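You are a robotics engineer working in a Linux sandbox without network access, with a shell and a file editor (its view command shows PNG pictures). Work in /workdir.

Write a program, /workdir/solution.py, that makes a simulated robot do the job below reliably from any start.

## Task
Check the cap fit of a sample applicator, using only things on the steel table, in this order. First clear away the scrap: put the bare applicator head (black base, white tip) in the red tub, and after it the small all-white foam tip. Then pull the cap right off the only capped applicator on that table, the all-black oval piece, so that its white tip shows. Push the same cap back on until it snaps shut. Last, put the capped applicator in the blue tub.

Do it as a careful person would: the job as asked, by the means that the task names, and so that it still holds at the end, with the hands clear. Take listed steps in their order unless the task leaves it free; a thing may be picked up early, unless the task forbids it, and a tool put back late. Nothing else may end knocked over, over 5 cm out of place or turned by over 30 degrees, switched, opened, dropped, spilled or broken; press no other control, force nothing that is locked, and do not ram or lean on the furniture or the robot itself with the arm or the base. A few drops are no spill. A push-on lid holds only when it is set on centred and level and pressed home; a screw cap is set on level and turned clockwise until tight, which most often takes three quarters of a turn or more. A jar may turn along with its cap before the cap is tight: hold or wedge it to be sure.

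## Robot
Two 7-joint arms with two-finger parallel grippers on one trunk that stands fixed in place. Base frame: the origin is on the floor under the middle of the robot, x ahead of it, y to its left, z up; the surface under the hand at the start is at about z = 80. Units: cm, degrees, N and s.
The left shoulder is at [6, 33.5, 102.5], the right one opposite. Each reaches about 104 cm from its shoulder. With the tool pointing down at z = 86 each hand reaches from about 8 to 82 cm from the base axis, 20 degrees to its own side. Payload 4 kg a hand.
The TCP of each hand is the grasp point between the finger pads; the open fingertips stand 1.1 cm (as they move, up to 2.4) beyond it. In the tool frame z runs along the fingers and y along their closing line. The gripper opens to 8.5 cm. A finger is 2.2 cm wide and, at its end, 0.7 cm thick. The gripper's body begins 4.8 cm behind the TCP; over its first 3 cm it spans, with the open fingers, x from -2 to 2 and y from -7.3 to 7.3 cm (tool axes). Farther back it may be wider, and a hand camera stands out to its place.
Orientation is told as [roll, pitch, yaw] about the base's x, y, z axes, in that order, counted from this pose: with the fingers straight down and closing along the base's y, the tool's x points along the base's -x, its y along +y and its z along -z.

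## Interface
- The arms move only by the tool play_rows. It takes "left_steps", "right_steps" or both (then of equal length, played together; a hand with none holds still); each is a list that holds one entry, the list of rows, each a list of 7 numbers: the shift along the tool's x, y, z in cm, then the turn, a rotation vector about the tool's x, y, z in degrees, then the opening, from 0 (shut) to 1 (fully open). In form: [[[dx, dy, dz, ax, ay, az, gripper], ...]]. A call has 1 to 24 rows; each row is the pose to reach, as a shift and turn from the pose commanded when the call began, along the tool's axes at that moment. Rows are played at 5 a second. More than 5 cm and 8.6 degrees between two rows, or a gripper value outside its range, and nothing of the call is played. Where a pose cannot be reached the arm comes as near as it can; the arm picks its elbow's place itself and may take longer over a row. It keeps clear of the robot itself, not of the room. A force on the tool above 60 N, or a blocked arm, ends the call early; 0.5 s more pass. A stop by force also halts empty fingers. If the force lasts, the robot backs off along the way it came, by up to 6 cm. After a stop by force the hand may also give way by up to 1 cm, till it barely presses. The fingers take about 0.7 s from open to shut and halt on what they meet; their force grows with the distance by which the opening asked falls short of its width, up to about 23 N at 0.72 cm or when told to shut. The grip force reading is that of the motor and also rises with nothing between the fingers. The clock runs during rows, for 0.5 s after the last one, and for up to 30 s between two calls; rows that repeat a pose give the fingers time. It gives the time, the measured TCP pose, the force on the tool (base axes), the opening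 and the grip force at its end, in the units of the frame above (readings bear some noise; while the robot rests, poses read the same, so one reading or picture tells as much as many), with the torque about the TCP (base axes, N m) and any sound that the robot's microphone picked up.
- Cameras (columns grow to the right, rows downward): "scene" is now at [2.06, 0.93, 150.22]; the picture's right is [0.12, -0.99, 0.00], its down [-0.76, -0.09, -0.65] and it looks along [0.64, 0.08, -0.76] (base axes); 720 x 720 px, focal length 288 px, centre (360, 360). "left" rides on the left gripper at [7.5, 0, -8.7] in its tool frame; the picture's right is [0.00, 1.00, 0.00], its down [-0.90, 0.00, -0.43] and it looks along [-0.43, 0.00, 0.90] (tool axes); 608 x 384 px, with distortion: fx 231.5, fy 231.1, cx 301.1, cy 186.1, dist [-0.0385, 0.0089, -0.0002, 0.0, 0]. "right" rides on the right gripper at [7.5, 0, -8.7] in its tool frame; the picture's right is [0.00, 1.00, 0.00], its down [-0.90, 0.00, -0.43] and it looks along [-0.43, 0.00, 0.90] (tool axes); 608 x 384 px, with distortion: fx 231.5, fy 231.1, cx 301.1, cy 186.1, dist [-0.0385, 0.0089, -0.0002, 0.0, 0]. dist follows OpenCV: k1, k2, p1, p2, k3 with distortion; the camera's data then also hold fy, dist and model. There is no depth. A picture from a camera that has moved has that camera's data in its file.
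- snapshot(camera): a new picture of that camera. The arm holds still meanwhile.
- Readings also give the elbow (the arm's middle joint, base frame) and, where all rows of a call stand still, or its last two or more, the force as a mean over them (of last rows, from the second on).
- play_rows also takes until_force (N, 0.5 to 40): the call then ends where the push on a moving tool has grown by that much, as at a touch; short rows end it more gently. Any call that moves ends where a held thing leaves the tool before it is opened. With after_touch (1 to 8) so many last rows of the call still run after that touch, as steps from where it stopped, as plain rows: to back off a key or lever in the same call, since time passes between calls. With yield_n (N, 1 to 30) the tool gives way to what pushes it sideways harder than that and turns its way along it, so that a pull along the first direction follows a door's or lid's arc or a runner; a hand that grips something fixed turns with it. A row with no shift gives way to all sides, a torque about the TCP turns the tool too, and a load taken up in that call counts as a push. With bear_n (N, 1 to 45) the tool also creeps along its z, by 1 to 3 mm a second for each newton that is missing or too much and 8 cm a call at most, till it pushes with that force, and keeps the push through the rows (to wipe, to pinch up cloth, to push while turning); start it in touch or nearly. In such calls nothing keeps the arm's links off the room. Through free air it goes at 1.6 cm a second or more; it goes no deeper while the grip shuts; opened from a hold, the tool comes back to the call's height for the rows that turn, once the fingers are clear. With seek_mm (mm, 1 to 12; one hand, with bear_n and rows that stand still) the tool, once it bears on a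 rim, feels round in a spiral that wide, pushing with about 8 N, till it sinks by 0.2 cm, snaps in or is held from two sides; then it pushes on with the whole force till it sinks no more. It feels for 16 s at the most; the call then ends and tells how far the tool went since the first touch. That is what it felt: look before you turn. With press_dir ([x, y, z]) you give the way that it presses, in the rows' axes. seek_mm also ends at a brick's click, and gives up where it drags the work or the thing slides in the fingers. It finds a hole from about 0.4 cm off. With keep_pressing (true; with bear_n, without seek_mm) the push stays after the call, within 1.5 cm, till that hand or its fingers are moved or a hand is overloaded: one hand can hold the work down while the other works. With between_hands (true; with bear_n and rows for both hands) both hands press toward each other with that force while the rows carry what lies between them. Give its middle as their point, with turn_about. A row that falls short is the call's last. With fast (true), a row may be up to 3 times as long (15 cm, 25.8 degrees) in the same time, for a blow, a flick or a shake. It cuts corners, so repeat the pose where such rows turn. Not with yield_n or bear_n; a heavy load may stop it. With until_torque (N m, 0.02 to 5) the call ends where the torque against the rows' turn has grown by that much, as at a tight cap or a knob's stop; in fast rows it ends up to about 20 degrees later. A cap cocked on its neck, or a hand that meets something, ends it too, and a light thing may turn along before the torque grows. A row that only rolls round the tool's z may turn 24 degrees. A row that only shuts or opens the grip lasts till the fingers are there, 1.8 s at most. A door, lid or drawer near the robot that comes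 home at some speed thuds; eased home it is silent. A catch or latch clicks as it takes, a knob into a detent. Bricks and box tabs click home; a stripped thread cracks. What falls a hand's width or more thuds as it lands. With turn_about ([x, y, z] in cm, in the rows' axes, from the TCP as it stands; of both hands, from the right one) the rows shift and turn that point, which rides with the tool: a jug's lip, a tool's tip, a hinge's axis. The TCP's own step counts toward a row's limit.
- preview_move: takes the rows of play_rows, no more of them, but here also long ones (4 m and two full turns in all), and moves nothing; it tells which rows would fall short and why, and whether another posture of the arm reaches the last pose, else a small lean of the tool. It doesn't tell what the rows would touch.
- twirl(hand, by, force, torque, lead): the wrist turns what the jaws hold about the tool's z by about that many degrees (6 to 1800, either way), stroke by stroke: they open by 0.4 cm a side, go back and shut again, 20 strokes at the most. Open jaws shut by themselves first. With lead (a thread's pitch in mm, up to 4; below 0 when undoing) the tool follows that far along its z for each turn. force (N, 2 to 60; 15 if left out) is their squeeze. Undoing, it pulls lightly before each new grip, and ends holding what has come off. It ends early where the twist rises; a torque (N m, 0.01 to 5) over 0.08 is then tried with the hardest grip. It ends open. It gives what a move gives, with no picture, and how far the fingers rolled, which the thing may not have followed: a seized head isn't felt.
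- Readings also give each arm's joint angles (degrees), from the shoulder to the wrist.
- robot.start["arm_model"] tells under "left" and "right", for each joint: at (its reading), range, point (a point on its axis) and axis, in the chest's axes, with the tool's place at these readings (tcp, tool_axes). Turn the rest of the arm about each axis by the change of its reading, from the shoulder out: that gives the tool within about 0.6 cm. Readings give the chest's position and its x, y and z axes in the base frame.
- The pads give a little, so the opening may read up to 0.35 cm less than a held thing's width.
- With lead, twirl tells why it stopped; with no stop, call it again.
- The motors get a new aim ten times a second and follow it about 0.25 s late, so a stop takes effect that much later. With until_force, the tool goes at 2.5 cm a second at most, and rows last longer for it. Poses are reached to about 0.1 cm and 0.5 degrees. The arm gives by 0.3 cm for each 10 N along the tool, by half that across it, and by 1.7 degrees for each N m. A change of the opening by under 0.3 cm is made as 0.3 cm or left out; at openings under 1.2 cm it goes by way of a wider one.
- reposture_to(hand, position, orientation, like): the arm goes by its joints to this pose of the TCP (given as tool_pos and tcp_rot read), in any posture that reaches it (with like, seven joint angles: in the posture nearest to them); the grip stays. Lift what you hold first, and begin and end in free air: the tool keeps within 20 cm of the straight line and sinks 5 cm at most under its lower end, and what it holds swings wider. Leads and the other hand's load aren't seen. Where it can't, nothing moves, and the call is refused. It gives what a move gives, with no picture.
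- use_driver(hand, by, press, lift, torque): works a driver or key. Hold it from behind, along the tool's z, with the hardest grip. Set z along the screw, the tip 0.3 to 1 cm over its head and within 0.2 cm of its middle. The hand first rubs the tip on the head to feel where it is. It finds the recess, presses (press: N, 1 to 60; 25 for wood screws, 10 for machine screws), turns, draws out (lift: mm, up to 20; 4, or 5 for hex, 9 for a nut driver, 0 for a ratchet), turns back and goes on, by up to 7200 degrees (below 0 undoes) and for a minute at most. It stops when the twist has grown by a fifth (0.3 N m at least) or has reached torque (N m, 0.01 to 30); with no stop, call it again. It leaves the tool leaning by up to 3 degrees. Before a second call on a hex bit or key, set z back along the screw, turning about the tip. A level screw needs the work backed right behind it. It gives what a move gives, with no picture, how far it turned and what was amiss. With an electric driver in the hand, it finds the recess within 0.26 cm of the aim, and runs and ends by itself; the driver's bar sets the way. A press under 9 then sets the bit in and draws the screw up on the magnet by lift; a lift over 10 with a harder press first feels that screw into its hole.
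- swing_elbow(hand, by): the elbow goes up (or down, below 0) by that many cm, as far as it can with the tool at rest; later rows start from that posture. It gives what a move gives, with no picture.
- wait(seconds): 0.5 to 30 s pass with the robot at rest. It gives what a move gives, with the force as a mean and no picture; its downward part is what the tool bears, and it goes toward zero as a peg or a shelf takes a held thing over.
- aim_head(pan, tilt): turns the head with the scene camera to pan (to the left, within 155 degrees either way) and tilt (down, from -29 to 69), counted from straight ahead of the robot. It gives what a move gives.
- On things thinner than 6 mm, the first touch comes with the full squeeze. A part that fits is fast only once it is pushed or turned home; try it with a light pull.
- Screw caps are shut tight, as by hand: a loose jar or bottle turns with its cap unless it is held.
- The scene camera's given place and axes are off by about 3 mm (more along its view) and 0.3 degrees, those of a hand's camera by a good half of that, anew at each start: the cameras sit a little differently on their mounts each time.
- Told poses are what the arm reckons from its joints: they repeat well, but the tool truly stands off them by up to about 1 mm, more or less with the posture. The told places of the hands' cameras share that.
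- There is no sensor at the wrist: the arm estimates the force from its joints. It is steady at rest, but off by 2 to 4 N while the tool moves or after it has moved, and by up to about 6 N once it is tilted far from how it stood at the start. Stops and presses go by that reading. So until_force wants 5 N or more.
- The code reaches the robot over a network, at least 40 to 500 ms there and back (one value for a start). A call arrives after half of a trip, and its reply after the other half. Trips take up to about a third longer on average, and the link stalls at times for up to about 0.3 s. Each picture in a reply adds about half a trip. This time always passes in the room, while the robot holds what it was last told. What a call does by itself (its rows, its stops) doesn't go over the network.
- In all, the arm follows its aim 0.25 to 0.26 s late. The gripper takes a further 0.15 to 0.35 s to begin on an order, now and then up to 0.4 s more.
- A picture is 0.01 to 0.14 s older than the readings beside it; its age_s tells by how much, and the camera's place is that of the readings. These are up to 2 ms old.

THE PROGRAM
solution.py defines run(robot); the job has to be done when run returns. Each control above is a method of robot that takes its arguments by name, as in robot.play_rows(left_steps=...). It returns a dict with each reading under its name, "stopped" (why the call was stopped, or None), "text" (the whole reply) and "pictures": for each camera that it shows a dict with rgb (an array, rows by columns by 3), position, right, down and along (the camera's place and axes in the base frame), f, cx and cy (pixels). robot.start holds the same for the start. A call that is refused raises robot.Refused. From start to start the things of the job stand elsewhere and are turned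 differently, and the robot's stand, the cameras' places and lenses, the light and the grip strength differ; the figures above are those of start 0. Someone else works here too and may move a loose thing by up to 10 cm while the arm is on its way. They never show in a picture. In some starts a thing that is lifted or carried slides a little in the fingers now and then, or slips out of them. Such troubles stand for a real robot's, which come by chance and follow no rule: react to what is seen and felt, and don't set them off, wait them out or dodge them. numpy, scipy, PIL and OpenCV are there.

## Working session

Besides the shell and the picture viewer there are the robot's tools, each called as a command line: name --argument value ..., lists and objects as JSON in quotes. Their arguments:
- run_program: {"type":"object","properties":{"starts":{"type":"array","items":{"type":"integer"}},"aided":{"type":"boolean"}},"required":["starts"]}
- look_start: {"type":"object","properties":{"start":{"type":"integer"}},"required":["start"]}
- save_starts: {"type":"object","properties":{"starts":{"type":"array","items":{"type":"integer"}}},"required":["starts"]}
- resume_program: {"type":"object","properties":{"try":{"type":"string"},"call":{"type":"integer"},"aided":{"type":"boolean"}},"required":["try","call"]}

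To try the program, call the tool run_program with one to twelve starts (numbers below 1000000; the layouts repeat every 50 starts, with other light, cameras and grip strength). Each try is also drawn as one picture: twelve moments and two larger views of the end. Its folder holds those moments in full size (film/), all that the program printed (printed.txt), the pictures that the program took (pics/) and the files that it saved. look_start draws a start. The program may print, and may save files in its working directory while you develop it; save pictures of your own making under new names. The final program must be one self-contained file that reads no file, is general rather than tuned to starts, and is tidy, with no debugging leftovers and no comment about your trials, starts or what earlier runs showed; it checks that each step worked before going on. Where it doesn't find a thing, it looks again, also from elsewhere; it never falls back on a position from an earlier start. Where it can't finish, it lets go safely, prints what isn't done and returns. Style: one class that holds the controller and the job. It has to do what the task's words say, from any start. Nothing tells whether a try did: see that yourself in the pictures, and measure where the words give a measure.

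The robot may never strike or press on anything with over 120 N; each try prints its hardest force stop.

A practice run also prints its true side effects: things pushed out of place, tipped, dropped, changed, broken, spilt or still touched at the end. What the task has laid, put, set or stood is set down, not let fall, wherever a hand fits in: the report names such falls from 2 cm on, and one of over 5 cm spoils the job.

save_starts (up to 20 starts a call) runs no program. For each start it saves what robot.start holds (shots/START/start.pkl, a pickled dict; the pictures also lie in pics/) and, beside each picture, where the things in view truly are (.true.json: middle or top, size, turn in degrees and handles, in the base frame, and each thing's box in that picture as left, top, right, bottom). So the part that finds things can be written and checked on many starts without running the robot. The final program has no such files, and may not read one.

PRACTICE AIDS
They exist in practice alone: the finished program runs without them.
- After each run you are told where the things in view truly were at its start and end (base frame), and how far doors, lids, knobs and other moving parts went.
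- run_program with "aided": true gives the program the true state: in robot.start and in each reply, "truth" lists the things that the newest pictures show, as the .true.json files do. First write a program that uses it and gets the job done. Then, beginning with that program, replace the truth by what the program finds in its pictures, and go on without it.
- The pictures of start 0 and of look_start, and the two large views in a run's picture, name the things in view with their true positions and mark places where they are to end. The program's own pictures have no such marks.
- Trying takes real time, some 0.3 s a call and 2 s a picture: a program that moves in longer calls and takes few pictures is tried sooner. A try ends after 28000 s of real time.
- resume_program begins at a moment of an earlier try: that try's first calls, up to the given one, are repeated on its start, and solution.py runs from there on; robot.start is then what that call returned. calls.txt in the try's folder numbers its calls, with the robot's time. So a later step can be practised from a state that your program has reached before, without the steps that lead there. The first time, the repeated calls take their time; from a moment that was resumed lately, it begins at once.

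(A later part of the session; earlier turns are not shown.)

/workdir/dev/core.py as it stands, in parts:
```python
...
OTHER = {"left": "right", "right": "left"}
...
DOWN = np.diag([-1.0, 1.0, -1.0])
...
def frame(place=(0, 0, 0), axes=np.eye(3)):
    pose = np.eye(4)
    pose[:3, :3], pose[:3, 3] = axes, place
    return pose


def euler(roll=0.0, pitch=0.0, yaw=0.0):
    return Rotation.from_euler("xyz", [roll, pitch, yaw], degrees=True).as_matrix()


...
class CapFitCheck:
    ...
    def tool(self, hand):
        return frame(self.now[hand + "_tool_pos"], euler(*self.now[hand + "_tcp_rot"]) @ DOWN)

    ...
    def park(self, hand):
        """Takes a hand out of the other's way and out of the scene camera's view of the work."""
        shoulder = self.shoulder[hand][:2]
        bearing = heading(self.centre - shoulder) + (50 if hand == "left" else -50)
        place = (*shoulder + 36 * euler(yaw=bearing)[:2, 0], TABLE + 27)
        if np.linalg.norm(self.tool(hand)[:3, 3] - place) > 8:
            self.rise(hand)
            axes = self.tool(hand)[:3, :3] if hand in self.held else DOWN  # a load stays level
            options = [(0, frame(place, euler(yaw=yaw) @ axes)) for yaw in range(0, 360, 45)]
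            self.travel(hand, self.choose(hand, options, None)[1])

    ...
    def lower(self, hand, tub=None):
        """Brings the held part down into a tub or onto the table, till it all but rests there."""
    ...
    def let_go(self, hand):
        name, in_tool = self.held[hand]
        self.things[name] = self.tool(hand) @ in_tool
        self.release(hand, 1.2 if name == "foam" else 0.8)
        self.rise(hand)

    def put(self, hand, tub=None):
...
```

```bash
cd /workdir && sed -n 740,1080p dev/core.py
```

```text
        view = self.scene_view()
        for name, radius in (("red", 55), ("blue", 55), ("head", 40), ("capped", 40), ("foam", 22)):
            if self.find(view, name, self.centre, radius, 0.62) and name not in TUBS:
                self.spots.append(self.things[name][:2, 3])
                self.centre = np.mean(self.spots, 0)

    def search_places(self, name):
        """Places to look for a thing from above, the likeliest first."""
        if name in self.things:
            yield self.things[name][:2, 3]
        elif name in self.last_place:
            yield self.last_place[name]
        pose = self.sight(self.scene_view(), name, self.centre, 50 if name in TUBS else 34)
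        if pose is not None:
            yield pose[:2, 3]
        yield from [self.centre] + [self.things[tub][:2, 3] for tub in TUBS if tub in self.things and tub != name]
        for turn in (90, -90, 0, 180):
            yield self.centre + 14 * euler(yaw=heading(self.centre) + turn)[:2, 0]

    def locate(self, name, hand="right"):
        """Finds a thing whose place is in doubt, by looking down on one place after another."""
        for place in self.search_places(name):
            options = []
            for yaw, lean in itertools.product(range(0, 360, 30), (0, 15, 30, 45)):
                pose = frame((*place, TABLE), euler(0, lean, yaw) @ DOWN) @ frame((0, 0, -17))
                aslant = np.linalg.norm(apply(pose, (7.5, 0, -8.7))[:2] - place)
                options.append((self.pose_cost(hand, pose[None], 8.5)[0] + 0.3 * aslant, pose))
            if min(cost for cost, _ in options) < 60:
                self.park(OTHER[hand])
                self.rise(hand)
                if hand not in self.held:
                    self.opening[hand] = 8.5
                self.travel(hand, self.choose(hand, options, None)[1])
                if self.glance(hand, name, place, 20):
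                    return
        self.things.pop(name, None)
        raise RuntimeError(f"the {name} is nowhere to be seen")

    def confirm(self, hand, name):
        """Looks again for a thing under the hand and tells how far it is from where it was taken to be."""
        before = self.things[name]
        if not self.glance(hand, name, before[:2, 3], 14):
            self.locate(name, hand)
        return distance(before, self.things[name]) + angle(before, self.things[name]) / 20

    def measure(self, view, hand):
        """Where a held part has slid to, along its length and its wide side, from a view of the right camera."""
        name, in_tool = self.held[hand]
        pose = self.tool(hand) @ in_tool
        shifts, turns = ((0.35, 0.07, 0), (0, 0, 0)) if hand == "right" else ((0.35, 0.35, 0), (0, 0, 4))
        for _ in range(2):
            pose = fit(view, SHAPE[name], pose, freedoms(shifts, turns, pose[:3, :3]), rounds=10)
        if match(view, SHAPE[name], pose)[0] < 0.55:
            raise RuntimeError(f"the {name} does not show in the {hand} hand")
        self.held[hand] = (name, np.linalg.inv(self.tool(hand)) @ pose)

    def measure_end(self):
        """Where the right hand's part has slid to along its narrow side, from the left camera's view of its end."""
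        view = without(self.look("left", masked=["left"]), self.loads(["left"]))
        name, in_tool = self.held["right"]
        pose, end = self.tool("right") @ in_tool, [(oval((-SIZE[name][0] / 2, 3.1, 1.8)), "dark")]
        starts = [pose @ frame((0, 0, shift)) for shift in (0, -0.7, 0.7)]
        edges, seen = best_fit(view, end, starts, freedoms((0, 0.15, 0.3), axes=pose[:3, :3]), rounds=9)
        if edges > 0.7:
            self.held["right"] = (name, in_tool @ frame((0, 0, (np.linalg.inv(pose) @ seen)[2, 3])))

    # Picking and placing

    def approach(self, hand, name, in_line):
        """Brings the open hand over a part, till the part is seen where the plan takes it to be."""
        shift, flips = np.inf, 0
        for _ in range(8):
            self.rise(hand)
            _, pose, span, self.opening[hand] = self.choose(hand, self.grasps(hand, name, in_line))
            self.travel(hand, above(pose), line(above(pose), pose))
            if shift > 2.5:
                shift = self.confirm(hand, name)
            elif name == "capped" and in_line:  # the seam tells which end is the base
                self.move(hand, above(pose, 5.5), step=2.0)
                view = self.look(hand)
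                part = fit(view, SHAPE[name], self.things[name], freedoms((0.3, 0.3, 0), (0, 0, 5)))
                if rate(view, name, part) > 0.2:
                    if seam(view, part) > 0.2 - 0.7 * flips:
                        return pose, span
                    self.things[name], flips = spun(self.things[name], 180), flips + 1
                shift = np.inf
            else:
                return pose, span
        raise RuntimeError(f"the {name} does not stay in one place")

    def pick(self, hand, name, in_line=False):
        if name not in self.things:
            self.locate(name, hand)
        self.park(OTHER[hand])
        if in_line and min((grasp[0] for grasp in self.grasps(hand, name, True)), default=np.inf) > 20:
            self.pick(hand, name)
            self.put(hand)
        pose, span = self.approach(hand, name, in_line)
        self.move(hand, pose, step=1.0, until_force=8)
        if distance(self.tool(hand), pose) > 0.6:
            raise RuntimeError(f"the fingers were stopped on their way to the {name}")
        width = self.grip(hand, 0.62 * span if name == "foam" else 0.0)
        if not self.gripping(hand) or not span - (1.0 if name == "foam" else 0.5) < width < span + 0.5:
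            self.grip(hand, span + 1.5)
            raise RuntimeError(f"the fingers missed the {name}")
        in_tool = np.linalg.inv(self.tool(hand)) @ self.things.pop(name)
        in_tool[1, 3] = 0
        self.held[hand] = (name, in_tool)
        self.rise(hand)

    def lower(self, hand, tub=None):
        """Brings the held part down into a tub or onto the table, till it all but rests there."""
        name, in_tool = self.held[hand]
        shift, blocked = np.inf if tub else 0, []
        for _ in range(7):
            self.rise(hand)
            pose = self.choose(hand, self.placings(hand, name, in_tool, self.now[hand + "_width"], tub, blocked))[1]
            self.travel(hand, above(pose), line(above(pose), pose))
            if shift > 1.5:
                shift = self.confirm(hand, tub)
                continue
            self.move(hand, frame((0, 0, 5.5)) @ pose, step=2.5)
            self.move(hand, pose, step=1.0, until_force=7)
            if distance(self.tool(hand), pose) > 1.3:
                blocked.append((pose @ in_tool)[:2, 3])
            elif not tub or self.inside(hand, tub):
                return
            shift = np.inf if tub else 0
        raise RuntimeError(f"the {name} finds no place to be set down")

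    def inside(self, hand, tub):
        """Whether the tub still shows around the lowered hand."""
        return likeness(self.look(hand), SHAPE[tub], self.things[tub])[0] > 0.6

    def let_go(self, hand):
        name, in_tool = self.held[hand]
        self.things[name] = self.tool(hand) @ in_tool
        self.release(hand, 1.2 if name == "foam" else 0.8)
        self.rise(hand)

    def put(self, hand, tub=None):
        name = self.holding(hand)
        self.park(OTHER[hand])
        self.lower(hand, tub)
        self.let_go(hand)
        # A part that was let go in a tub right on another one shows no outline of its own.
        heaped = tub and sum(distance(pose, self.things[name]) < 3 for n, pose in self.things.items() if n != tub) > 1
        if not self.glance(hand, name, self.things[name][:2, 3], 14) and not heaped:
            self.locate(name, hand)
        if self.tub_at(self.things[name][:3, 3]) != tub:
            raise RuntimeError(f"the {name} is not where it was set down")

    def deliver(self, name, tub):
        """Puts a part in a tub, with the hand that holds it or else the one that suits both places."""
        def cost(hand):
            grasp, pose, span, _ = min(self.grasps(hand, name), key=first)
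            placings = self.placings(hand, name, np.linalg.inv(pose) @ self.things[name], span, tub)
            return grasp + min((placing[0] for placing in placings), default=np.inf) + 100 * (hand == "left")

        if tub not in self.things:
            self.locate(tub)
        if not self.held:
            if name not in self.things:
                self.locate(name)
            if self.tub_at(self.things[name][:3, 3]) == tub:  # it fell in: it is set down anew if it can be had
                self.fallen_in.append(name)
                if self.fallen_in.count(name) > 3:
                    return
            self.pick(min(HANDS, key=cost), name)
        self.put(next(iter(self.held)), tub)

    # The cap

    def meet(self):
        """Brings the hands together, the left one 10 cm short of the base. Gives the side of its camera."""
        if "left" in self.held:
            sides = [np.sign(self.held["left"][1][0, 1])]
        else:
            sides, self.opening["left"] = (1, -1), 3.5
        right, far, side = self.work_poses(sides)
        self.travel("right", right)
        self.travel("left", far)
        return side

    def take_base(self):
        """Pinches the base of the part in the right hand with the left one."""
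        side = self.meet()
        view = self.look("right")
        self.measure(view, "right")
        self.move("left", self.pinch_pose(self.tool("right") @ self.held_base(), side) @ frame((0, 0, -3)), step=2.0)
        self.measure_end()
        self.measure(view, "right")
        name, part = self.holding("right"), self.tool("right") @ self.held["right"][1]
        pinch = self.pinch_pose(self.tool("right") @ self.held_base(), side)
        self.move("left", pinch @ frame((0, 0, -1.5)), step=1.0)
        self.move("left", pinch, step=0.5, until_force=8)
        if not 1.4 < self.grip("left", 0.0) < 2.2 or not self.gripping("left"):
            self.grip("left", 3.5)
            raise RuntimeError("the fingers missed the base")
        self.held["left"] = (name, np.linalg.inv(pinch) @ part)

    def pull_cap(self):
        if "left" in self.held:
            self.put("left")
        if "right" not in self.held:
            self.pick("right", "capped", in_line=True)
        self.take_base()
        self.advance("left", -1.5, step=0.3)
        self.advance("left", -4.0, step=1.0)
        self.set_apart(True)  # both hands still hold their ends
        self.measure(self.look("right"), "left")  # finds the body only if its white tip shows

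    def gather(self):
        """Gets the loose body into the left hand, by way of the right one, and the loose cap into the right."""
        if "left" not in self.held:
            if self.holding("right") == "cap":
                self.locate("body")
                self.put("right")
            if "right" not in self.held:
                self.pick("right", "body", in_line=True)
            self.take_base()
            self.release("right", 1.5)
            self.advance("right", -5)
            self.advance("left", -8)
        if "right" not in self.held:
            self.pick("right", "cap", in_line=True)
            self.meet()

    def gap(self):
        """How far the body still is from home in the cap."""
        home = self.tool("right") @ self.held_base()
        return 2.2 - (np.linalg.inv(home) @ self.tool("left") @ self.held["left"][1])[0, 3]

    def line_up(self, gap, step, **limits):
        """Brings the body onto the cap's axis, that far from home."""
        body = self.tool("right") @ self.held_base() @ frame((2.2 - gap, 0, 0))
        self.move("left", body @ np.linalg.inv(self.held["left"][1]), step, **limits)

    def turn_cap(self):
        """Sets the cap down, to be taken again the other way round."""
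        self.advance("left", -4.0)
        self.put("right")
        self.things["cap"] = spun(self.things["cap"], 180)
        self.gather()

    def push_cap(self):
        shut_out = 0  # how often the tip has met the cap's end instead of going in
        for _ in range(7):
            self.line_up(6.0, 2.0)
            self.measure_end()
            for gap in (5.0, 4.2):
                self.line_up(gap, 2.0)
                view = self.look("right")
                for hand in HANDS:
                    self.measure(view, hand)
            self.line_up(3.7, 1.0)
            self.line_up(-0.6, 0.4, until_force=8)
            for _ in range(10):
                if not self.apart or self.gap() > 0.45 or np.linalg.norm(self.now["left_contact_force"]) > 27:
                    break
                self.advance("left", 0.35, step=0.2)
            if not self.apart:
                break
            shut_out += self.gap() > 2.7
            self.advance("left", self.gap() - 6, step=1.0)
            if shut_out == 2:
                shut_out = 0
                self.turn_cap()
        else:
            raise RuntimeError("the cap does not snap shut")
        self.release("left", 1.7)
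        self.advance("left", -10)
        self.measure(self.look("right"), "right")

    def check_cap(self):
        if "blue" not in self.things:
            self.locate("blue")
        if self.apart:
            self.gather()
        else:
            self.pull_cap()
        self.push_cap()

    # The job

    def withdraw(self):
        """Draws the left hand back from the right one, and the hands up from the table."""
        for hand in HANDS:
            if hand not in self.held and self.opening[hand] < 3.5:
                self.grip(hand, 3.5)
        gap = distance(self.tool("left"), self.tool("right"))
        if gap < 12:
            self.advance("left", gap - 15)
        for hand in HANDS:
            self.rise(hand)

    def set_down(self):
        for hand in list(self.held):
            self.put(hand)

    def attempt(self, step, tries=7):
        """Runs a step till it works, with a new grip where the old one fails twice. Gives the trouble that remains."""
        trouble, stuck = None, False
        for _ in range(tries):
            before = [self.holding(hand) for hand in HANDS]
            try:
                if trouble:
                    self.withdraw()
                if stuck and "right" in self.held:
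                    self.put("right")
                return step()
            except (RuntimeError, self.robot.Refused) as error:
                stuck = trouble and not stuck and before == [self.holding(hand) for hand in HANDS]
                trouble = error
        return trouble

    def run(self):
        steps = [("looking over the table", self.survey),
                 ("putting the bare head in the red tub", lambda: self.deliver("head", "red")),
                 ("putting the foam tip in the red tub", lambda: self.deliver("foam", "red")),
                 ("pulling the cap off and snapping it back on", self.check_cap),
                 ("putting the applicator in the blue tub", lambda: self.deliver("capped", "blue"))]
        for i, (_, step) in enumerate(steps):
            trouble = self.attempt(step)
            if trouble:
                print(f"Stopped: {trouble}. Not done: " + "; ".join(text for text, _ in steps[i:]) + ".")
                self.attempt(self.withdraw)
                self.attempt(self.set_down)
                break
        for hand in HANDS:
            self.attempt(lambda: self.park(hand))


def run(robot):
    CapFitCheck(robot).run()
```

```bash
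cd /workdir && python3 - <<'E'
s=open('dev/core.py').read()
old='''            axes = self.tool(hand)[:3, :3] if hand in self.held else DOWN  # a load stays level
            options = [(0, frame(place, euler(yaw=yaw) @ axes)) for yaw in range(0, 360, 45)]
'''
new='''            slants = [(15, DOWN), (0, self.tool(hand)[:3, :3])] if hand in self.held else [(0, DOWN)]
            options = [(cost, frame(place, euler(yaw=yaw) @ axes))  # a load stays as level as it is, if it can
                       for cost, axes in slants for yaw in range(0, 360, 45)]
'''
assert old in s
open('dev/core.py','w').write(s.replace(old,new))
E
cat dev/mkfault.py; cat dev/mk.sh; cat dev/fault.py | head -80; ls runs | tail -5
```

```text
import pickle,sys
F=eval(sys.argv[1])
T={tuple(pickle.load(open(f'/workdir/shots/{n}/start.pkl','rb'))['left_tool_pos']):f for n,f in F.items()}
open('/workdir/dev/fault.py','w').write('''
FAULTS = %r
Logged = CapFitCheck
class CapFitCheck(Logged):
    """practice only: opens the fingers at chosen moments, to exercise the recovery"""
    def __init__(self, robot):
        super().__init__(robot)
        self.faults = list(FAULTS[min(FAULTS, key=lambda k: np.linalg.norm(np.subtract(k, robot.start["left_tool_pos"])))])
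        print("faults", self.faults)
    def fail(self, hand):
        w = self.now[hand + "_width"]
        self.robot.play_rows(**{hand + "_steps": [[[0] * 6 + [(w + 1.2) / 8.5]]]})
        self.say("FAULT drop", self.holding(hand), loud=True)
        self.grip(hand, self.opening[hand])
    def play(self, hand, path, **limits):
        where = self.stack()
        for f in self.faults[:1]:
            if isinstance(f, tuple) and self.holding(f[0]) == f[1] and f[2] in where:
                self.faults.pop(0)
                k = int(len(path) * f[3])
                super().play(hand, path[:k], **limits)
                if len(f) > 4:
                    try: self.fail(f[0])
                    except RuntimeError: pass
                    self.fail(f[4])
                self.fail(f[0])
        return super().play(hand, path, **limits)
    def push_cap(self):
        if self.faults[:1] == ["nopush"]:
            self.faults.pop(0); raise RuntimeError("test: no push")
        return super().push_cap()
    def take_base(self):
        if self.faults[:1] == ["nobase"]:
            self.faults.pop(0); self.meet(); raise RuntimeError("test: no base")
        return super().take_base()
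    def survey(self):
        super().survey()
        while self.faults[:1] and isinstance(self.faults[0], dict):
            for n, d in self.faults.pop(0).items():
                if d is None: self.things.pop(n, None)
                elif n in self.things: self.things[n] = frame((*d, 0)) @ self.things[n]
    def pick(self, hand, name, in_line=False):
        if self.faults[:1] == ["reverse " + name]:
            self.faults.pop(0)
            if name not in self.things: self.locate(name)
            self.things[name] = spun(self.things[name], 180); self.say("FAULT reverse", name, loud=True)
        return super().pick(hand, name, in_line)
''' % T)
cd /workdir; cat dev/core.py dev/tail.py $@ > solution.py; python3 -c "import ast;ast.parse(open('solution.py').read())"

FAULTS = {(44.78, 10.32, 108.2): [('right', 'cap', 'push_cap', 0)], (40.54, 21.71, 108.97): ['nopush', 'nopush', 'nopush', 'nopush', 'nopush', 'nopush', 'nopush'], (54.25, -2.39, 107.58): [('right', 'cap', 'push_cap', 0)], (43.57, 14.58, 106.7): ['nopush', 'nopush']}
Logged = CapFitCheck
class CapFitCheck(Logged):
    """practice only: opens the fingers at chosen moments, to exercise the recovery"""
    def __init__(self, robot):
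        super().__init__(robot)
        self.faults = list(FAULTS[min(FAULTS, key=lambda k: np.linalg.norm(np.subtract(k, robot.start["left_tool_pos"])))])
        print("faults", self.faults)
    def fail(self, hand):
        w = self.now[hand + "_width"]
        self.robot.play_rows(**{hand + "_steps": [[[0] * 6 + [(w + 1.2) / 8.5]]]})
        self.say("FAULT drop", self.holding(hand), loud=True)
        self.grip(hand, self.opening[hand])
    def play(self, hand, path, **limits):
        where = self.stack()
        for f in self.faults[:1]:
            if isinstance(f, tuple) and self.holding(f[0]) == f[1] and f[2] in where:
                self.faults.pop(0)
                k = int(len(path) * f[3])
                super().play(hand, path[:k], **limits)
                if len(f) > 4:
                    try: self.fail(f[0])
                    except RuntimeError: pass
                    self.fail(f[4])
                self.fail(f[0])
        return super().play(hand, path, **limits)
    def push_cap(self):
        if self.faults[:1] == ["nopush"]:
            self.faults.pop(0); raise RuntimeError("test: no push")
        return super().push_cap()
    def take_base(self):
        if self.faults[:1] == ["nobase"]:
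            self.faults.pop(0); self.meet(); raise RuntimeError("test: no base")
        return super().take_base()
    def survey(self):
        super().survey()
        while self.faults[:1] and isinstance(self.faults[0], dict):
            for n, d in self.faults.pop(0).items():
                if d is None: self.things.pop(n, None)
                elif n in self.things: self.things[n] = frame((*d, 0)) @ self.things[n]
    def pick(self, hand, name, in_line=False):
        if self.faults[:1] == ["reverse " + name]:
            self.faults.pop(0)
            if name not in self.things: self.locate(name)
            self.things[name] = spun(self.things[name], 180); self.say("FAULT reverse", name, loud=True)
        return super().pick(hand, name, in_line)
022_start5
023_start18
023_start31
023_start41
023_start5
```

```bash
cd /workdir && python3 - <<'E'
s=open('dev/core.py').read()
old='''        for hand in list(self.held):
            self.put(hand)
'''
new='''        for hand in list(self.held):
            self.park(OTHER[hand])
            self.lower(hand)
            self.let_go(hand)
'''
assert old in s
open('dev/core.py','w').write(s.replace(old,new))
E
python3 dev/mkfault.py "{31:[('right','cap','push_cap',0)], 11:[('right','cap','push_cap',0)], 7:[('left','body','push_cap',0)], 18:['nopush']*7}" && sh dev/mk.sh dev/fault.py
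```

```text
(no output)
```

run_program --starts '[31,11,7,18]' --aided true

```text
start 31: the program ran to its end; ended at 236 s after 103 calls; force stops 0; side effects: none; picture: runs/024_start31/film.png
truly, at the start (base frame, cm): applicator head middle [54.3, -33.4, 80.7], turned -45.0 degrees; reject tub middle [74.8, -49.8, 82.5], turned 64.0 degrees; spare white tip middle [53.7, -42.4, 80.6], turned -45.0 degrees; capped applicator middle [40.2, -47.5, 80.9], turned -45.0 degrees; sample tub middle [52.8, -59.3, 82.5], turned 10.0 degrees; black cap middle [39.7, -48.0, 80.9], turned -45.0 degrees; spray bottle middle [64.8, -69.0, 93.5], turned -135.0 degrees
truly, at the end (base frame, cm): applicator head middle [74.1, -52.5, 81.1], turned 33.0 degrees; reject tub middle [74.8, -49.8, 82.5], turned 64.0 degrees; spare white tip middle [77.3, -48.6, 81.0], turned 97.0 degrees; capped applicator middle [54.9, -53.7, 81.3], turned -165.0 degrees; sample tub middle [54.7, -53.3, 82.5], turned 9.0 degrees; empty tray middle [12.4, -87.4, 80.7], turned -135.0 degrees; black cap middle [54.8, -53.0, 81.3], turned -165.0 degrees; spray bottle trigger middle [67.4, -66.4, 102.5], turned to -0.0 degrees (shut 0.0, open 20.0); ink pad middle [48.1, -90.5, 80.8], turned -45.0 degrees; spray bottle middle [64.8, -69.0, 93.5], turned -135.0 degrees
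truly, parts that move: spray bottle trigger turns from 0 (shut) to 20 (open) degrees: -0 at the start, -0 to -0 on the way, -0 at the end; inspection lamp switch slides from 0 (shut) to 2 (open) mm: -0 at the start, -0 to -0 on the way, -0 at the end
faults [('right', 'cap', 'push_cap', 0)]
85.2 SHIFT blue [52.8, -59.3, 82.5] -> [54.7, -53.3, 82.5] 9.0 0 pull_cap>pick>pick>approach>travel
123.3 FAULT drop cap
127.7 TROUBLE the cap slipped out of the right hand #55
calls 102 pics 24 cpu 38 apart False seam [1.75]

start 11: the program ran to its end; ended at 296 s after 158 calls; force stops 0; side effects: none; picture: runs/024_start11/film.png
truly, at the start (base frame, cm): applicator head middle [54.3, -33.4, 80.7], turned -45.0 degrees; reject tub middle [68.5, -43.5, 82.5], turned -132.0 degrees; spare white tip middle [53.7, -42.4, 80.6], turned -45.0 degrees; capped applicator middle [40.2, -47.5, 80.9], turned -45.0 degrees; sample tub middle [49.7, -58.2, 82.5], turned 136.0 degrees; black cap middle [39.7, -48.0, 80.9], turned -45.0 degrees; spray bottle middle [64.8, -69.0, 93.5], turned -135.0 degrees
truly, at the end (base frame, cm): applicator head middle [66.7, -45.6, 81.1], turned -46.0 degrees; reject tub middle [68.5, -43.5, 82.5], turned -132.0 degrees; capped applicator middle [59.0, -56.3, 81.3], turned -45.0 degrees; sample tub middle [58.7, -56.5, 82.5], turned 136.0 degrees; empty tray middle [12.4, -87.4, 80.7], turned -135.0 degrees; black cap middle [58.5, -56.8, 81.3], turned -45.0 degrees; ink pad middle [48.1, -90.5, 80.8], turned -45.0 degrees
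truly, parts that move: inspection lamp switch slides from 0 (shut) to 2 (open) mm: -0 at the start, -0 to -0 on the way, -0 at the end
faults [('right', 'cap', 'push_cap', 0)]
69.9 SHIFT blue [49.7, -58.2, 82.5] -> [58.7, -56.5, 82.5] 136.0 0 pull_cap>pick>pick>approach>travel
101.3 FAULT drop cap
104.4 TROUBLE the cap slipped out of the right hand #55
120.1      sight cap None ratings [0.41, 0.29, 0.27] err None #62
250.0      end cap 0.36 match [0.96, 0.78] cal [[-0.15, -0.21, -0.05]] err [-0.01, 0.01, 0.1]
calls 157 pics 36 cpu 52 apart False seam [2.77]

start 7: the program ran to its end; ended at 329 s after 173 calls; force stops 0; side effects: none; picture: runs/024_start7/film.png
truly, at the start (base frame, cm): applicator head middle [54.3, -33.3, 80.7], turned -45.0 degrees; reject tub middle [66.5, -49.6, 82.5], turned 65.0 degrees; spare white tip middle [53.7, -42.4, 80.6], turned -45.0 degrees; capped applicator middle [40.2, -47.5, 80.9], turned -45.0 degrees; sample tub middle [34.2, -62.0, 82.5], turned 162.0 degrees; black cap middle [39.7, -48.0, 80.9], turned -45.0 degrees; spray bottle middle [64.8, -69.0, 93.5], turned -135.0 degrees; ink pad middle [48.1, -90.5, 80.8], turned -45.0 degrees
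truly, at the end (base frame, cm): applicator head middle [64.4, -51.9, 81.1], turned -75.0 degrees; reject tub middle [66.5, -49.6, 82.5], turned 65.0 degrees; capped applicator middle [34.2, -61.6, 81.3], turned -15.0 degrees; sample tub middle [34.2, -62.0, 82.5], turned 162.0 degrees; black cap middle [34.1, -62.3, 81.3], turned -15.0 degrees; empty tray middle [12.5, -87.4, 80.7], turned -135.0 degrees; ink pad middle [48.1, -90.5, 80.8], turned -45.0 degrees; spray bottle middle [64.8, -69.0, 93.5], turned -135.0 degrees
truly, parts that move: inspection lamp switch slides from 0 (shut) to 2 (open) mm: -0 at the start, -0 to -0 on the way, -0 at the end; spray bottle trigger turns from 0 (shut) to 20 (open) degrees: -0 at the start, -0 to -0 on the way, -0 at the end
faults [('left', 'body', 'push_cap', 0)]
95.0 FAULT drop body
97.7 TROUBLE the body slipped out of the left hand #54
110.3      sight body None ratings [0.31, 0.1, 0.05] err None #61
120.8      sight body None ratings [0.29, 0.28, 0.14] err None #66
124.8      sight body None ratings [0.1, 0.1, 0.05] err None #68
128.1      sight body None ratings [0.15, 0.15, 0.12] err None #70
132.9      sight body None ratings [0.26, 0.16, 0.16] err None #72
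138.9      sight body None ratings [0.07, 0.02, 0.02] err None #74
142.4      sight body None ratings [0.11, 0.11, 0.04] err None #76
146.4      sight body None ratings [0.09, 0.07, 0.05] err None #78
151.6      sight body None ratings [0.03, 0.02, 0.0] err None #80
151.6 TROUBLE the body is nowhere to be seen #80
195.2 TROUBLE the right hand finds no way to its place #100
calls 172 pics 41 cpu 67 apart False seam [2.5]

start 18: the program ran to its end; ended at 248 s after 118 calls; force stops 0; side effects: none; picture: runs/024_start18/film.png
truly, at the start (base frame, cm): applicator head middle [62.0, 9.8, 80.7], turned 0.0 degrees; reject tub middle [86.7, 12.2, 82.5], turned 178.0 degrees; spare white tip middle [68.0, 3.0, 80.6], turned 0.0 degrees; capped applicator middle [62.0, -10.2, 80.9], turned 0.0 degrees; sample tub middle [79.4, -18.6, 82.5], turned 135.0 degrees; black cap middle [62.0, -10.9, 80.9], turned 0.0 degrees
truly, at the end (base frame, cm): applicator head middle [86.5, 13.3, 81.1], turned -43.0 degrees; reject tub middle [86.7, 12.1, 82.5], turned 178.0 degrees; capped applicator middle [61.3, -0.4, 80.7], turned 31.0 degrees; sample tub middle [79.4, -18.6, 82.5], turned 135.0 degrees; empty tray middle [70.6, -58.0, 80.7], turned -90.0 degrees
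truly, parts that move: spray bottle trigger turns from 0 (shut) to 20 (open) degrees: -0 at the start, -0 to -0 on the way, -0 at the end; inspection lamp switch slides from 0 (shut) to 2 (open) mm: -0 at the start, -0 to -0 on the way, -0 at the end
faults ['nopush', 'nopush', 'nopush', 'nopush', 'nopush', 'nopush', 'nopush']
94.9 TROUBLE test: no push #53
98.3 TROUBLE test: no push #56
130.0 TROUBLE test: no push #71
130.9 TROUBLE test: no push #72
162.5 TROUBLE test: no push #87
163.4 TROUBLE test: no push #88
195.7 TROUBLE test: no push #103
Stopped: test: no push. Not done: pulling the cap off and snapping it back on; putting the applicator in the blue tub.
calls 118 pics 20 cpu 44 apart True seam [2.15]
```

```bash
cd /workdir && cp dev/core.py solution.py && python3 -c "import ast;ast.parse(open('solution.py').read())" && awk 'length>120' solution.py | wc -l && (python3 -m pyflakes solution.py 2>&1 | head); grep -n "truth\|open(\|print" solution.py
```

```text
0
python3.13: No module named pyflakes
1068:                print(f"Stopped: {trouble}. Not done: " + "; ".join(text for text, _ in steps[i:]) + ".")
```

run_program --starts '[250,251,252,253,254,255,256,257,258,259,260,261]'

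```text
start 250: the program ran to its end; ended at 153 s after 86 calls; force stops 0; side effects: none; picture: runs/025_start250/film.png
truly, at the start (base frame, cm): applicator head middle [57.0, 9.8, 80.7], turned 0.0 degrees; reject tub middle [81.6, 12.8, 82.5], turned 57.0 degrees; spare white tip middle [63.0, 3.0, 80.6], turned 0.0 degrees; capped applicator middle [57.0, -10.2, 80.9], turned 0.0 degrees; sample tub middle [73.4, -13.9, 82.5], turned 38.0 degrees; black cap middle [57.0, -10.9, 80.9], turned 0.0 degrees
truly, at the end (base frame, cm): reject tub middle [81.6, 12.8, 82.5], turned 57.0 degrees; spare white tip middle [84.3, 12.5, 81.0], turned -73.0 degrees; capped applicator middle [68.3, -15.3, 81.3], turned -150.0 degrees; sample tub middle [67.8, -15.0, 82.5], turned 37.0 degrees; empty tray middle [65.6, -58.0, 80.7], turned -90.0 degrees
truly, parts that move: spray bottle trigger turns from 0 (shut) to 20 (open) degrees: -0 at the start, -0 to -0 on the way, -0 at the end; inspection lamp switch slides from 0 (shut) to 2 (open) mm: -0 at the start, -0 to -0 on the way, -0 at the end

start 251: the program ran to its end; ended at 156 s after 86 calls; force stops 0; side effects: none; picture: runs/025_start251/film.png
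truly, at the start (base frame, cm): applicator head middle [62.0, 9.8, 80.7], turned 0.0 degrees; reject tub middle [78.1, 6.6, 82.5], turned -101.0 degrees; spare white tip middle [68.0, 3.0, 80.6], turned 0.0 degrees; capped applicator middle [62.0, -10.2, 80.9], turned 0.0 degrees; sample tub middle [74.7, -24.0, 82.5], turned -134.0 degrees; black cap middle [62.0, -10.9, 80.9], turned 0.0 degrees
truly, at the end (base frame, cm): applicator head middle [77.5, 3.5, 81.1], turned -49.0 degrees; reject tub middle [78.1, 6.6, 82.5], turned -101.0 degrees; capped applicator middle [74.9, -24.3, 81.3], turned -136.0 degrees; sample tub middle [74.7, -24.0, 82.5], turned -134.0 degrees; empty tray middle [70.6, -58.0, 80.7], turned -90.0 degrees
truly, parts that move: inspection lamp switch slides from 0 (shut) to 2 (open) mm: -0 at the start, -0 to -0 on the way, -0 at the end

start 252: the program ran to its end; ended at 144 s after 83 calls; force stops 0; side effects: none; picture: runs/025_start252/film.png
truly, at the start (base frame, cm): applicator head middle [67.0, 4.8, 80.7], turned 0.0 degrees; reject tub middle [91.3, 4.6, 82.5], turned 21.0 degrees; spare white tip middle [73.0, -2.0, 80.6], turned 0.0 degrees; capped applicator middle [67.0, -15.2, 80.9], turned 0.0 degrees; sample tub middle [72.4, -31.1, 82.5], turned -27.0 degrees; black cap middle [67.0, -15.9, 80.9], turned 0.0 degrees
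truly, at the end (base frame, cm): applicator head middle [93.9, 6.1, 81.1], turned -50.0 degrees; reject tub middle [91.2, 4.7, 82.5], turned 20.0 degrees; capped applicator middle [72.5, -30.7, 81.3], turned -30.0 degrees; sample tub middle [72.4, -31.1, 82.5], turned -27.0 degrees
truly, parts that move: spray bottle trigger turns from 0 (shut) to 20 (open) degrees: -0 at the start, -0 to -0 on the way, -0 at the end; inspection lamp switch slides from 0 (shut) to 2 (open) mm: -0 at the start, -0 to -0 on the way, -0 at the end

start 253: the program ran to its end; ended at 152 s after 84 calls; force stops 0; side effects: none; picture: runs/025_start253/film.png
truly, at the start (base frame, cm): applicator head middle [62.0, 9.8, 80.7], turned 0.0 degrees; reject tub middle [84.1, 14.8, 82.5], turned -18.0 degrees; spare white tip middle [68.0, 3.0, 80.6], turned 0.0 degrees; capped applicator middle [62.0, -10.2, 80.9], turned 0.0 degrees; sample tub middle [61.9, -23.8, 82.5], turned -138.0 degrees; black cap middle [62.0, -10.9, 80.9], turned 0.0 degrees
truly, at the end (base frame, cm): applicator head middle [87.6, 15.0, 81.1], turned -47.0 degrees; reject tub middle [84.1, 14.8, 82.5], turned -18.0 degrees; spare white tip middle [84.2, 16.9, 81.0], turned -58.0 degrees; capped applicator middle [61.4, -23.2, 81.3], turned 45.0 degrees; sample tub middle [61.9, -23.8, 82.5], turned -138.0 degrees; black cap middle [61.9, -23.7, 81.3], turned 45.0 degrees; empty tray middle [70.6, -58.0, 80.7], turned -90.0 degrees
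truly, parts that move: inspection lamp switch slides from 0 (shut) to 2 (open) mm: -0 at the start, -0 to -0 on the way, -0 at the end

start 254: the program ran to its end; ended at 158 s after 85 calls; force stops 0; side effects: none; picture: runs/025_start254/film.png
truly, at the start (base frame, cm): applicator head middle [62.0, 9.8, 80.7], turned 0.0 degrees; reject tub middle [82.6, 14.6, 82.5], turned -89.0 degrees; spare white tip middle [68.0, 3.0, 80.6], turned 0.0 degrees; capped applicator middle [62.0, -10.2, 80.9], turned 0.0 degrees; sample tub middle [78.3, -8.3, 82.5], turned -114.0 degrees; black cap middle [62.0, -10.9, 80.9], turned 0.0 degrees
truly, at the end (base frame, cm): applicator head middle [84.5, 13.8, 81.1], turned -58.0 degrees; reject tub middle [82.6, 14.6, 82.5], turned -89.0 degrees; capped applicator middle [80.1, -8.8, 81.3], turned -105.0 degrees; sample tub middle [78.3, -8.3, 82.5], turned -114.0 degrees; empty tray middle [70.6, -58.0, 80.7], turned -90.0 degrees
truly, parts that move: spray bottle trigger turns from 0 (shut) to 20 (open) degrees: -0 at the start, -0 to -0 on the way, -0 at the end; inspection lamp switch slides from 0 (shut) to 2 (open) mm: -0 at the start, -0 to -0 on the way, -0 at the end

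start 255: the program ran to its end; ended at 176 s after 89 calls; force stops 0; side effects: none; picture: runs/025_start255/film.png
truly, at the start (base frame, cm): applicator head middle [62.0, 4.8, 80.7], turned 0.0 degrees; reject tub middle [80.3, -10.7, 82.5], turned -100.0 degrees; spare white tip middle [68.0, -2.0, 80.6], turned 0.0 degrees; capped applicator middle [62.0, -15.2, 80.9], turned 0.0 degrees; sample tub middle [66.9, -29.4, 82.5], turned 172.0 degrees; black cap middle [62.0, -15.9, 80.9], turned 0.0 degrees
truly, at the end (base frame, cm): applicator head middle [80.5, -8.9, 81.1], turned -74.0 degrees; reject tub middle [80.3, -10.7, 82.5], turned -100.0 degrees; spare white tip middle [81.1, -14.1, 81.0], turned -114.0 degrees; capped applicator middle [66.8, -30.0, 81.3], turned 165.0 degrees; sample tub middle [66.9, -29.4, 82.5], turned 171.0 degrees; black cap middle [67.0, -29.3, 81.3], turned 165.0 degrees; empty tray middle [70.6, -63.0, 80.7], turned -90.0 degrees
truly, parts that move: spray bottle trigger turns from 0 (shut) to 20 (open) degrees: -0 at the start, -0 to -0 on the way, -0 at the end; inspection lamp switch slides from 0 (shut) to 2 (open) mm: -0 at the start, -0 to -0 on the way, -0 at the end

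start 256: the program ran to its end; ended at 139 s after 82 calls; force stops 0; side effects: none; picture: runs/025_start256/film.png
truly, at the start (base frame, cm): applicator head middle [54.3, -33.4, 80.7], turned -45.0 degrees; reject tub middle [72.9, -47.6, 82.5], turned -117.0 degrees; spare white tip middle [53.7, -42.4, 80.6], turned -45.0 degrees; capped applicator middle [40.2, -47.5, 80.9], turned -45.0 degrees; sample tub middle [38.1, -66.1, 82.5], turned -68.0 degrees; black cap middle [39.7, -48.0, 80.9], turned -45.0 degrees; spray bottle middle [64.8, -69.0, 93.5], turned -135.0 degrees
truly, at the end (base frame, cm): applicator head middle [71.9, -50.1, 81.1], turned 32.0 degrees; reject tub middle [72.9, -47.6, 82.5], turned -117.0 degrees; capped applicator middle [38.6, -66.0, 81.3], turned -60.0 degrees; sample tub middle [38.1, -66.1, 82.5], turned -68.0 degrees; black cap middle [38.0, -66.3, 81.3], turned -60.0 degrees; empty tray middle [12.4, -87.4, 80.7], turned -135.0 degrees; spray bottle trigger middle [67.4, -66.4, 102.5], turned to -0.0 degrees (shut 0.0, open 20.0); ink pad middle [48.1, -90.5, 80.8], turned -45.0 degrees; spray bottle middle [64.8, -69.0, 93.5], turned -135.0 degrees
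truly, parts that move: spray bottle trigger turns from 0 (shut) to 20 (open) degrees: -0 at the start, -0 to -0 on the way, -0 at the end; inspection lamp switch slides from 0 (shut) to 2 (open) mm: -0 at the start, -0 to -0 on the way, -0 at the end

start 257: the program ran to its end; ended at 154 s after 80 calls; force stops 0; side effects: none; picture: runs/025_start257/film.png
truly, at the start (base frame, cm): applicator head middle [54.3, -33.3, 80.7], turned -45.0 degrees; reject tub middle [66.5, -49.6, 82.5], turned 65.0 degrees; spare white tip middle [53.7, -42.4, 80.6], turned -45.0 degrees; capped applicator middle [40.2, -47.5, 80.9], turned -45.0 degrees; sample tub middle [34.2, -62.0, 82.5], turned 162.0 degrees; black cap middle [39.7, -48.0, 80.9], turned -45.0 degrees; spray bottle middle [64.8, -69.0, 93.5], turned -135.0 degrees
truly, at the end (base frame, cm): applicator head middle [65.8, -52.2, 81.1], turned 32.0 degrees; reject tub middle [66.5, -49.6, 82.5], turned 65.0 degrees; capped applicator middle [34.3, -61.6, 81.3], turned -15.0 degrees; sample tub middle [34.2, -62.0, 82.5], turned 162.0 degrees; black cap middle [34.1, -62.3, 81.3], turned -15.0 degrees; empty tray middle [12.5, -87.4, 80.7], turned -135.0 degrees; ink pad middle [48.1, -90.5, 80.8], turned -45.0 degrees; spray bottle middle [64.8, -69.0, 93.5], turned -135.0 degrees
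truly, parts that move: inspection lamp switch slides from 0 (shut) to 2 (open) mm: -0 at the start, -0 to -0 on the way, -0 at the end; spray bottle trigger turns from 0 (shut) to 20 (open) degrees: -0 at the start, -0 to -0 on the way, -0 at the end

start 258: the program ran to its end; ended at 162 s after 85 calls; force stops 0; side effects: none; picture: runs/025_start258/film.png
truly, at the start (base frame, cm): applicator head middle [57.0, 14.8, 80.7], turned 0.0 degrees; reject tub middle [76.5, 5.3, 82.5], turned 20.0 degrees; spare white tip middle [63.0, 8.0, 80.6], turned 0.0 degrees; capped applicator middle [57.0, -5.2, 80.9], turned 0.0 degrees; sample tub middle [77.5, -18.2, 82.5], turned 100.0 degrees; black cap middle [57.0, -5.9, 80.9], turned 0.0 degrees
truly, at the end (base frame, cm): applicator head middle [73.9, 4.6, 81.1], turned -35.0 degrees; reject tub middle [76.5, 5.3, 82.5], turned 20.0 degrees; spare white tip middle [79.1, 5.2, 81.0], turned -90.0 degrees; capped applicator middle [77.5, -17.2, 81.3], turned -75.0 degrees; sample tub middle [77.5, -18.2, 82.5], turned 100.0 degrees; empty tray middle [65.6, -53.0, 80.7], turned -90.0 degrees
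truly, parts that move: spray bottle trigger turns from 0 (shut) to 20 (open) degrees: -0 at the start, -0 to -0 on the way, -0 at the end; inspection lamp switch slides from 0 (shut) to 2 (open) mm: -0 at the start, -0 to -0 on the way, -0 at the end

start 259: the program ran to its end; ended at 151 s after 85 calls; force stops 0; side effects: none; picture: runs/025_start259/film.png
truly, at the start (base frame, cm): applicator head middle [67.0, 4.8, 80.7], turned 0.0 degrees; reject tub middle [93.5, 8.7, 82.5], turned -89.0 degrees; spare white tip middle [73.0, -2.0, 80.6], turned 0.0 degrees; capped applicator middle [67.0, -15.2, 80.9], turned 0.0 degrees; sample tub middle [84.9, -24.8, 82.5], turned -64.0 degrees; black cap middle [67.0, -15.9, 80.9], turned 0.0 degrees
truly, at the end (base frame, cm): applicator head middle [93.6, 10.0, 81.1], turned -69.0 degrees; reject tub middle [93.4, 8.6, 82.5], turned -89.0 degrees; spare white tip middle [94.8, 6.5, 81.0], turned -69.0 degrees; capped applicator middle [85.8, -24.5, 81.3], turned -74.0 degrees; sample tub middle [84.9, -24.8, 82.5], turned -64.0 degrees
truly, parts that move: spray bottle trigger turns from 0 (shut) to 20 (open) degrees: -0 at the start, -0 to -0 on the way, -0 at the end; inspection lamp switch slides from 0 (shut) to 2 (open) mm: -0 at the start, -0 to -0 on the way, -0 at the end

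start 260: the program ran to its end; ended at 158 s after 88 calls; force stops 0; side effects: none; picture: runs/025_start260/film.png
truly, at the start (base frame, cm): applicator head middle [62.0, 9.8, 80.7], turned 0.0 degrees; reject tub middle [81.2, 5.1, 82.5], turned -158.0 degrees; spare white tip middle [68.0, 3.0, 80.6], turned 0.0 degrees; capped applicator middle [62.0, -10.2, 80.9], turned 0.0 degrees; sample tub middle [78.3, -17.5, 82.5], turned 172.0 degrees; black cap middle [62.0, -10.9, 80.9], turned 0.0 degrees
truly, at the end (base frame, cm): applicator head middle [77.8, 4.1, 81.1], turned -43.0 degrees; reject tub middle [81.2, 5.1, 82.5], turned -158.0 degrees; capped applicator middle [78.5, -16.5, 81.3], turned -30.0 degrees; sample tub middle [78.3, -17.5, 82.5], turned 172.0 degrees; empty tray middle [70.6, -58.0, 80.7], turned -90.0 degrees
truly, parts that move: spray bottle trigger turns from 0 (shut) to 20 (open) degrees: -0 at the start, -0 to -0 on the way, -0 at the end; inspection lamp switch slides from 0 (shut) to 2 (open) mm: -0 at the start, -0 to -0 on the way, -0 at the end

start 261: the program ran to its end; ended at 156 s after 82 calls; force stops 0; side effects: none; picture: runs/025_start261/film.png
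truly, at the start (base frame, cm): applicator head middle [54.3, -33.3, 80.7], turned -45.0 degrees; reject tub middle [68.5, -43.5, 82.5], turned -132.0 degrees; spare white tip middle [53.7, -42.4, 80.6], turned -45.0 degrees; capped applicator middle [40.2, -47.5, 80.9], turned -45.0 degrees; sample tub middle [49.7, -58.2, 82.5], turned 136.0 degrees; black cap middle [39.7, -48.0, 80.9], turned -45.0 degrees; spray bottle trigger middle [67.4, -66.4, 102.5], turned to -0.0 degrees (shut 0.0, open 20.0); spray bottle middle [64.8, -69.0, 93.5], turned -135.0 degrees
truly, at the end (base frame, cm): applicator head middle [67.0, -45.5, 81.1], turned 21.0 degrees; reject tub middle [68.5, -43.5, 82.5], turned -132.0 degrees; capped applicator middle [49.5, -58.3, 81.3], turned 135.0 degrees; sample tub middle [49.7, -58.2, 82.5], turned 136.0 degrees; empty tray middle [12.5, -87.4, 80.7], turned -135.0 degrees; black cap middle [50.0, -57.8, 81.3], turned 135.0 degrees; spray bottle trigger middle [67.4, -66.4, 102.5], turned to -0.0 degrees (shut 0.0, open 20.0); ink pad middle [48.1, -90.5, 80.8], turned -45.0 degrees; spray bottle middle [64.8, -69.0, 93.5], turned -135.0 degrees
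truly, parts that move: spray bottle trigger turns from 0 (shut) to 20 (open) degrees: -0 at the start, -0 to -0 on the way, -0 at the end; inspection lamp switch slides from 0 (shut) to 2 (open) mm: -0 at the start, -0 to -0 on the way, -0 at the end
```

```bash
cd /workdir && cat runs/025*/printed.txt; cat dev/verify.py; OMP_NUM_THREADS=1 python3 dev/verify.py 025; ls -la view/a.png
```

```text
"""rows of the program's own pictures: scrap in the red tub, cap off, cap shut, applicator in the blue tub"""
import sys,glob,cv2,numpy as np,os
cells=[]
for d in sorted(sum([glob.glob(f'/workdir/runs/{p}*') for p in sys.argv[1:]],[])):
    P=[p for p in sorted(glob.glob(d+'/pics/*.png')) if not os.path.basename(p).startswith('000') and 'scene' not in p]
    L=[i for i,p in enumerate(P) if 'left' in os.path.basename(p)]
    def red(i):
        im=cv2.imread(P[i]).astype(int)[20:260,150:460]; return ((im[...,2]-im[...,1])>35).mean()
    R=[i for i in range(L[0]) if red(i)>0.15]
    for k,(i,box) in enumerate(((R[-1],(150,0,460,290)),(L[1]-1,(215,70,395,240)),(L[-1]+3,(215,120,395,290)),(len(P)-1,(150,0,460,290)))):
        im=cv2.imread(P[i])[box[1]:box[3],box[0]:box[2]]; im=(255*(cv2.resize(im,(170,160),interpolation=cv2.INTER_AREA)/255.)**0.7).astype(np.uint8)
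        if k==0: cv2.putText(im,d.split('start')[1]+f' L{len(L)} P{len(P)}',(3,14),0,0.5,(0,255,255),2)
        cells.append(im)
while len(cells)%8: cells.append(cells[0]*0)
cv2.imwrite('/workdir/view/a.png',np.vstack([np.hstack(cells[i:i+8]) for i in range(0,len(cells),8)]))
-rw-r--r-- 1 agent agent 1852823 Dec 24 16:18 view/a.png
```

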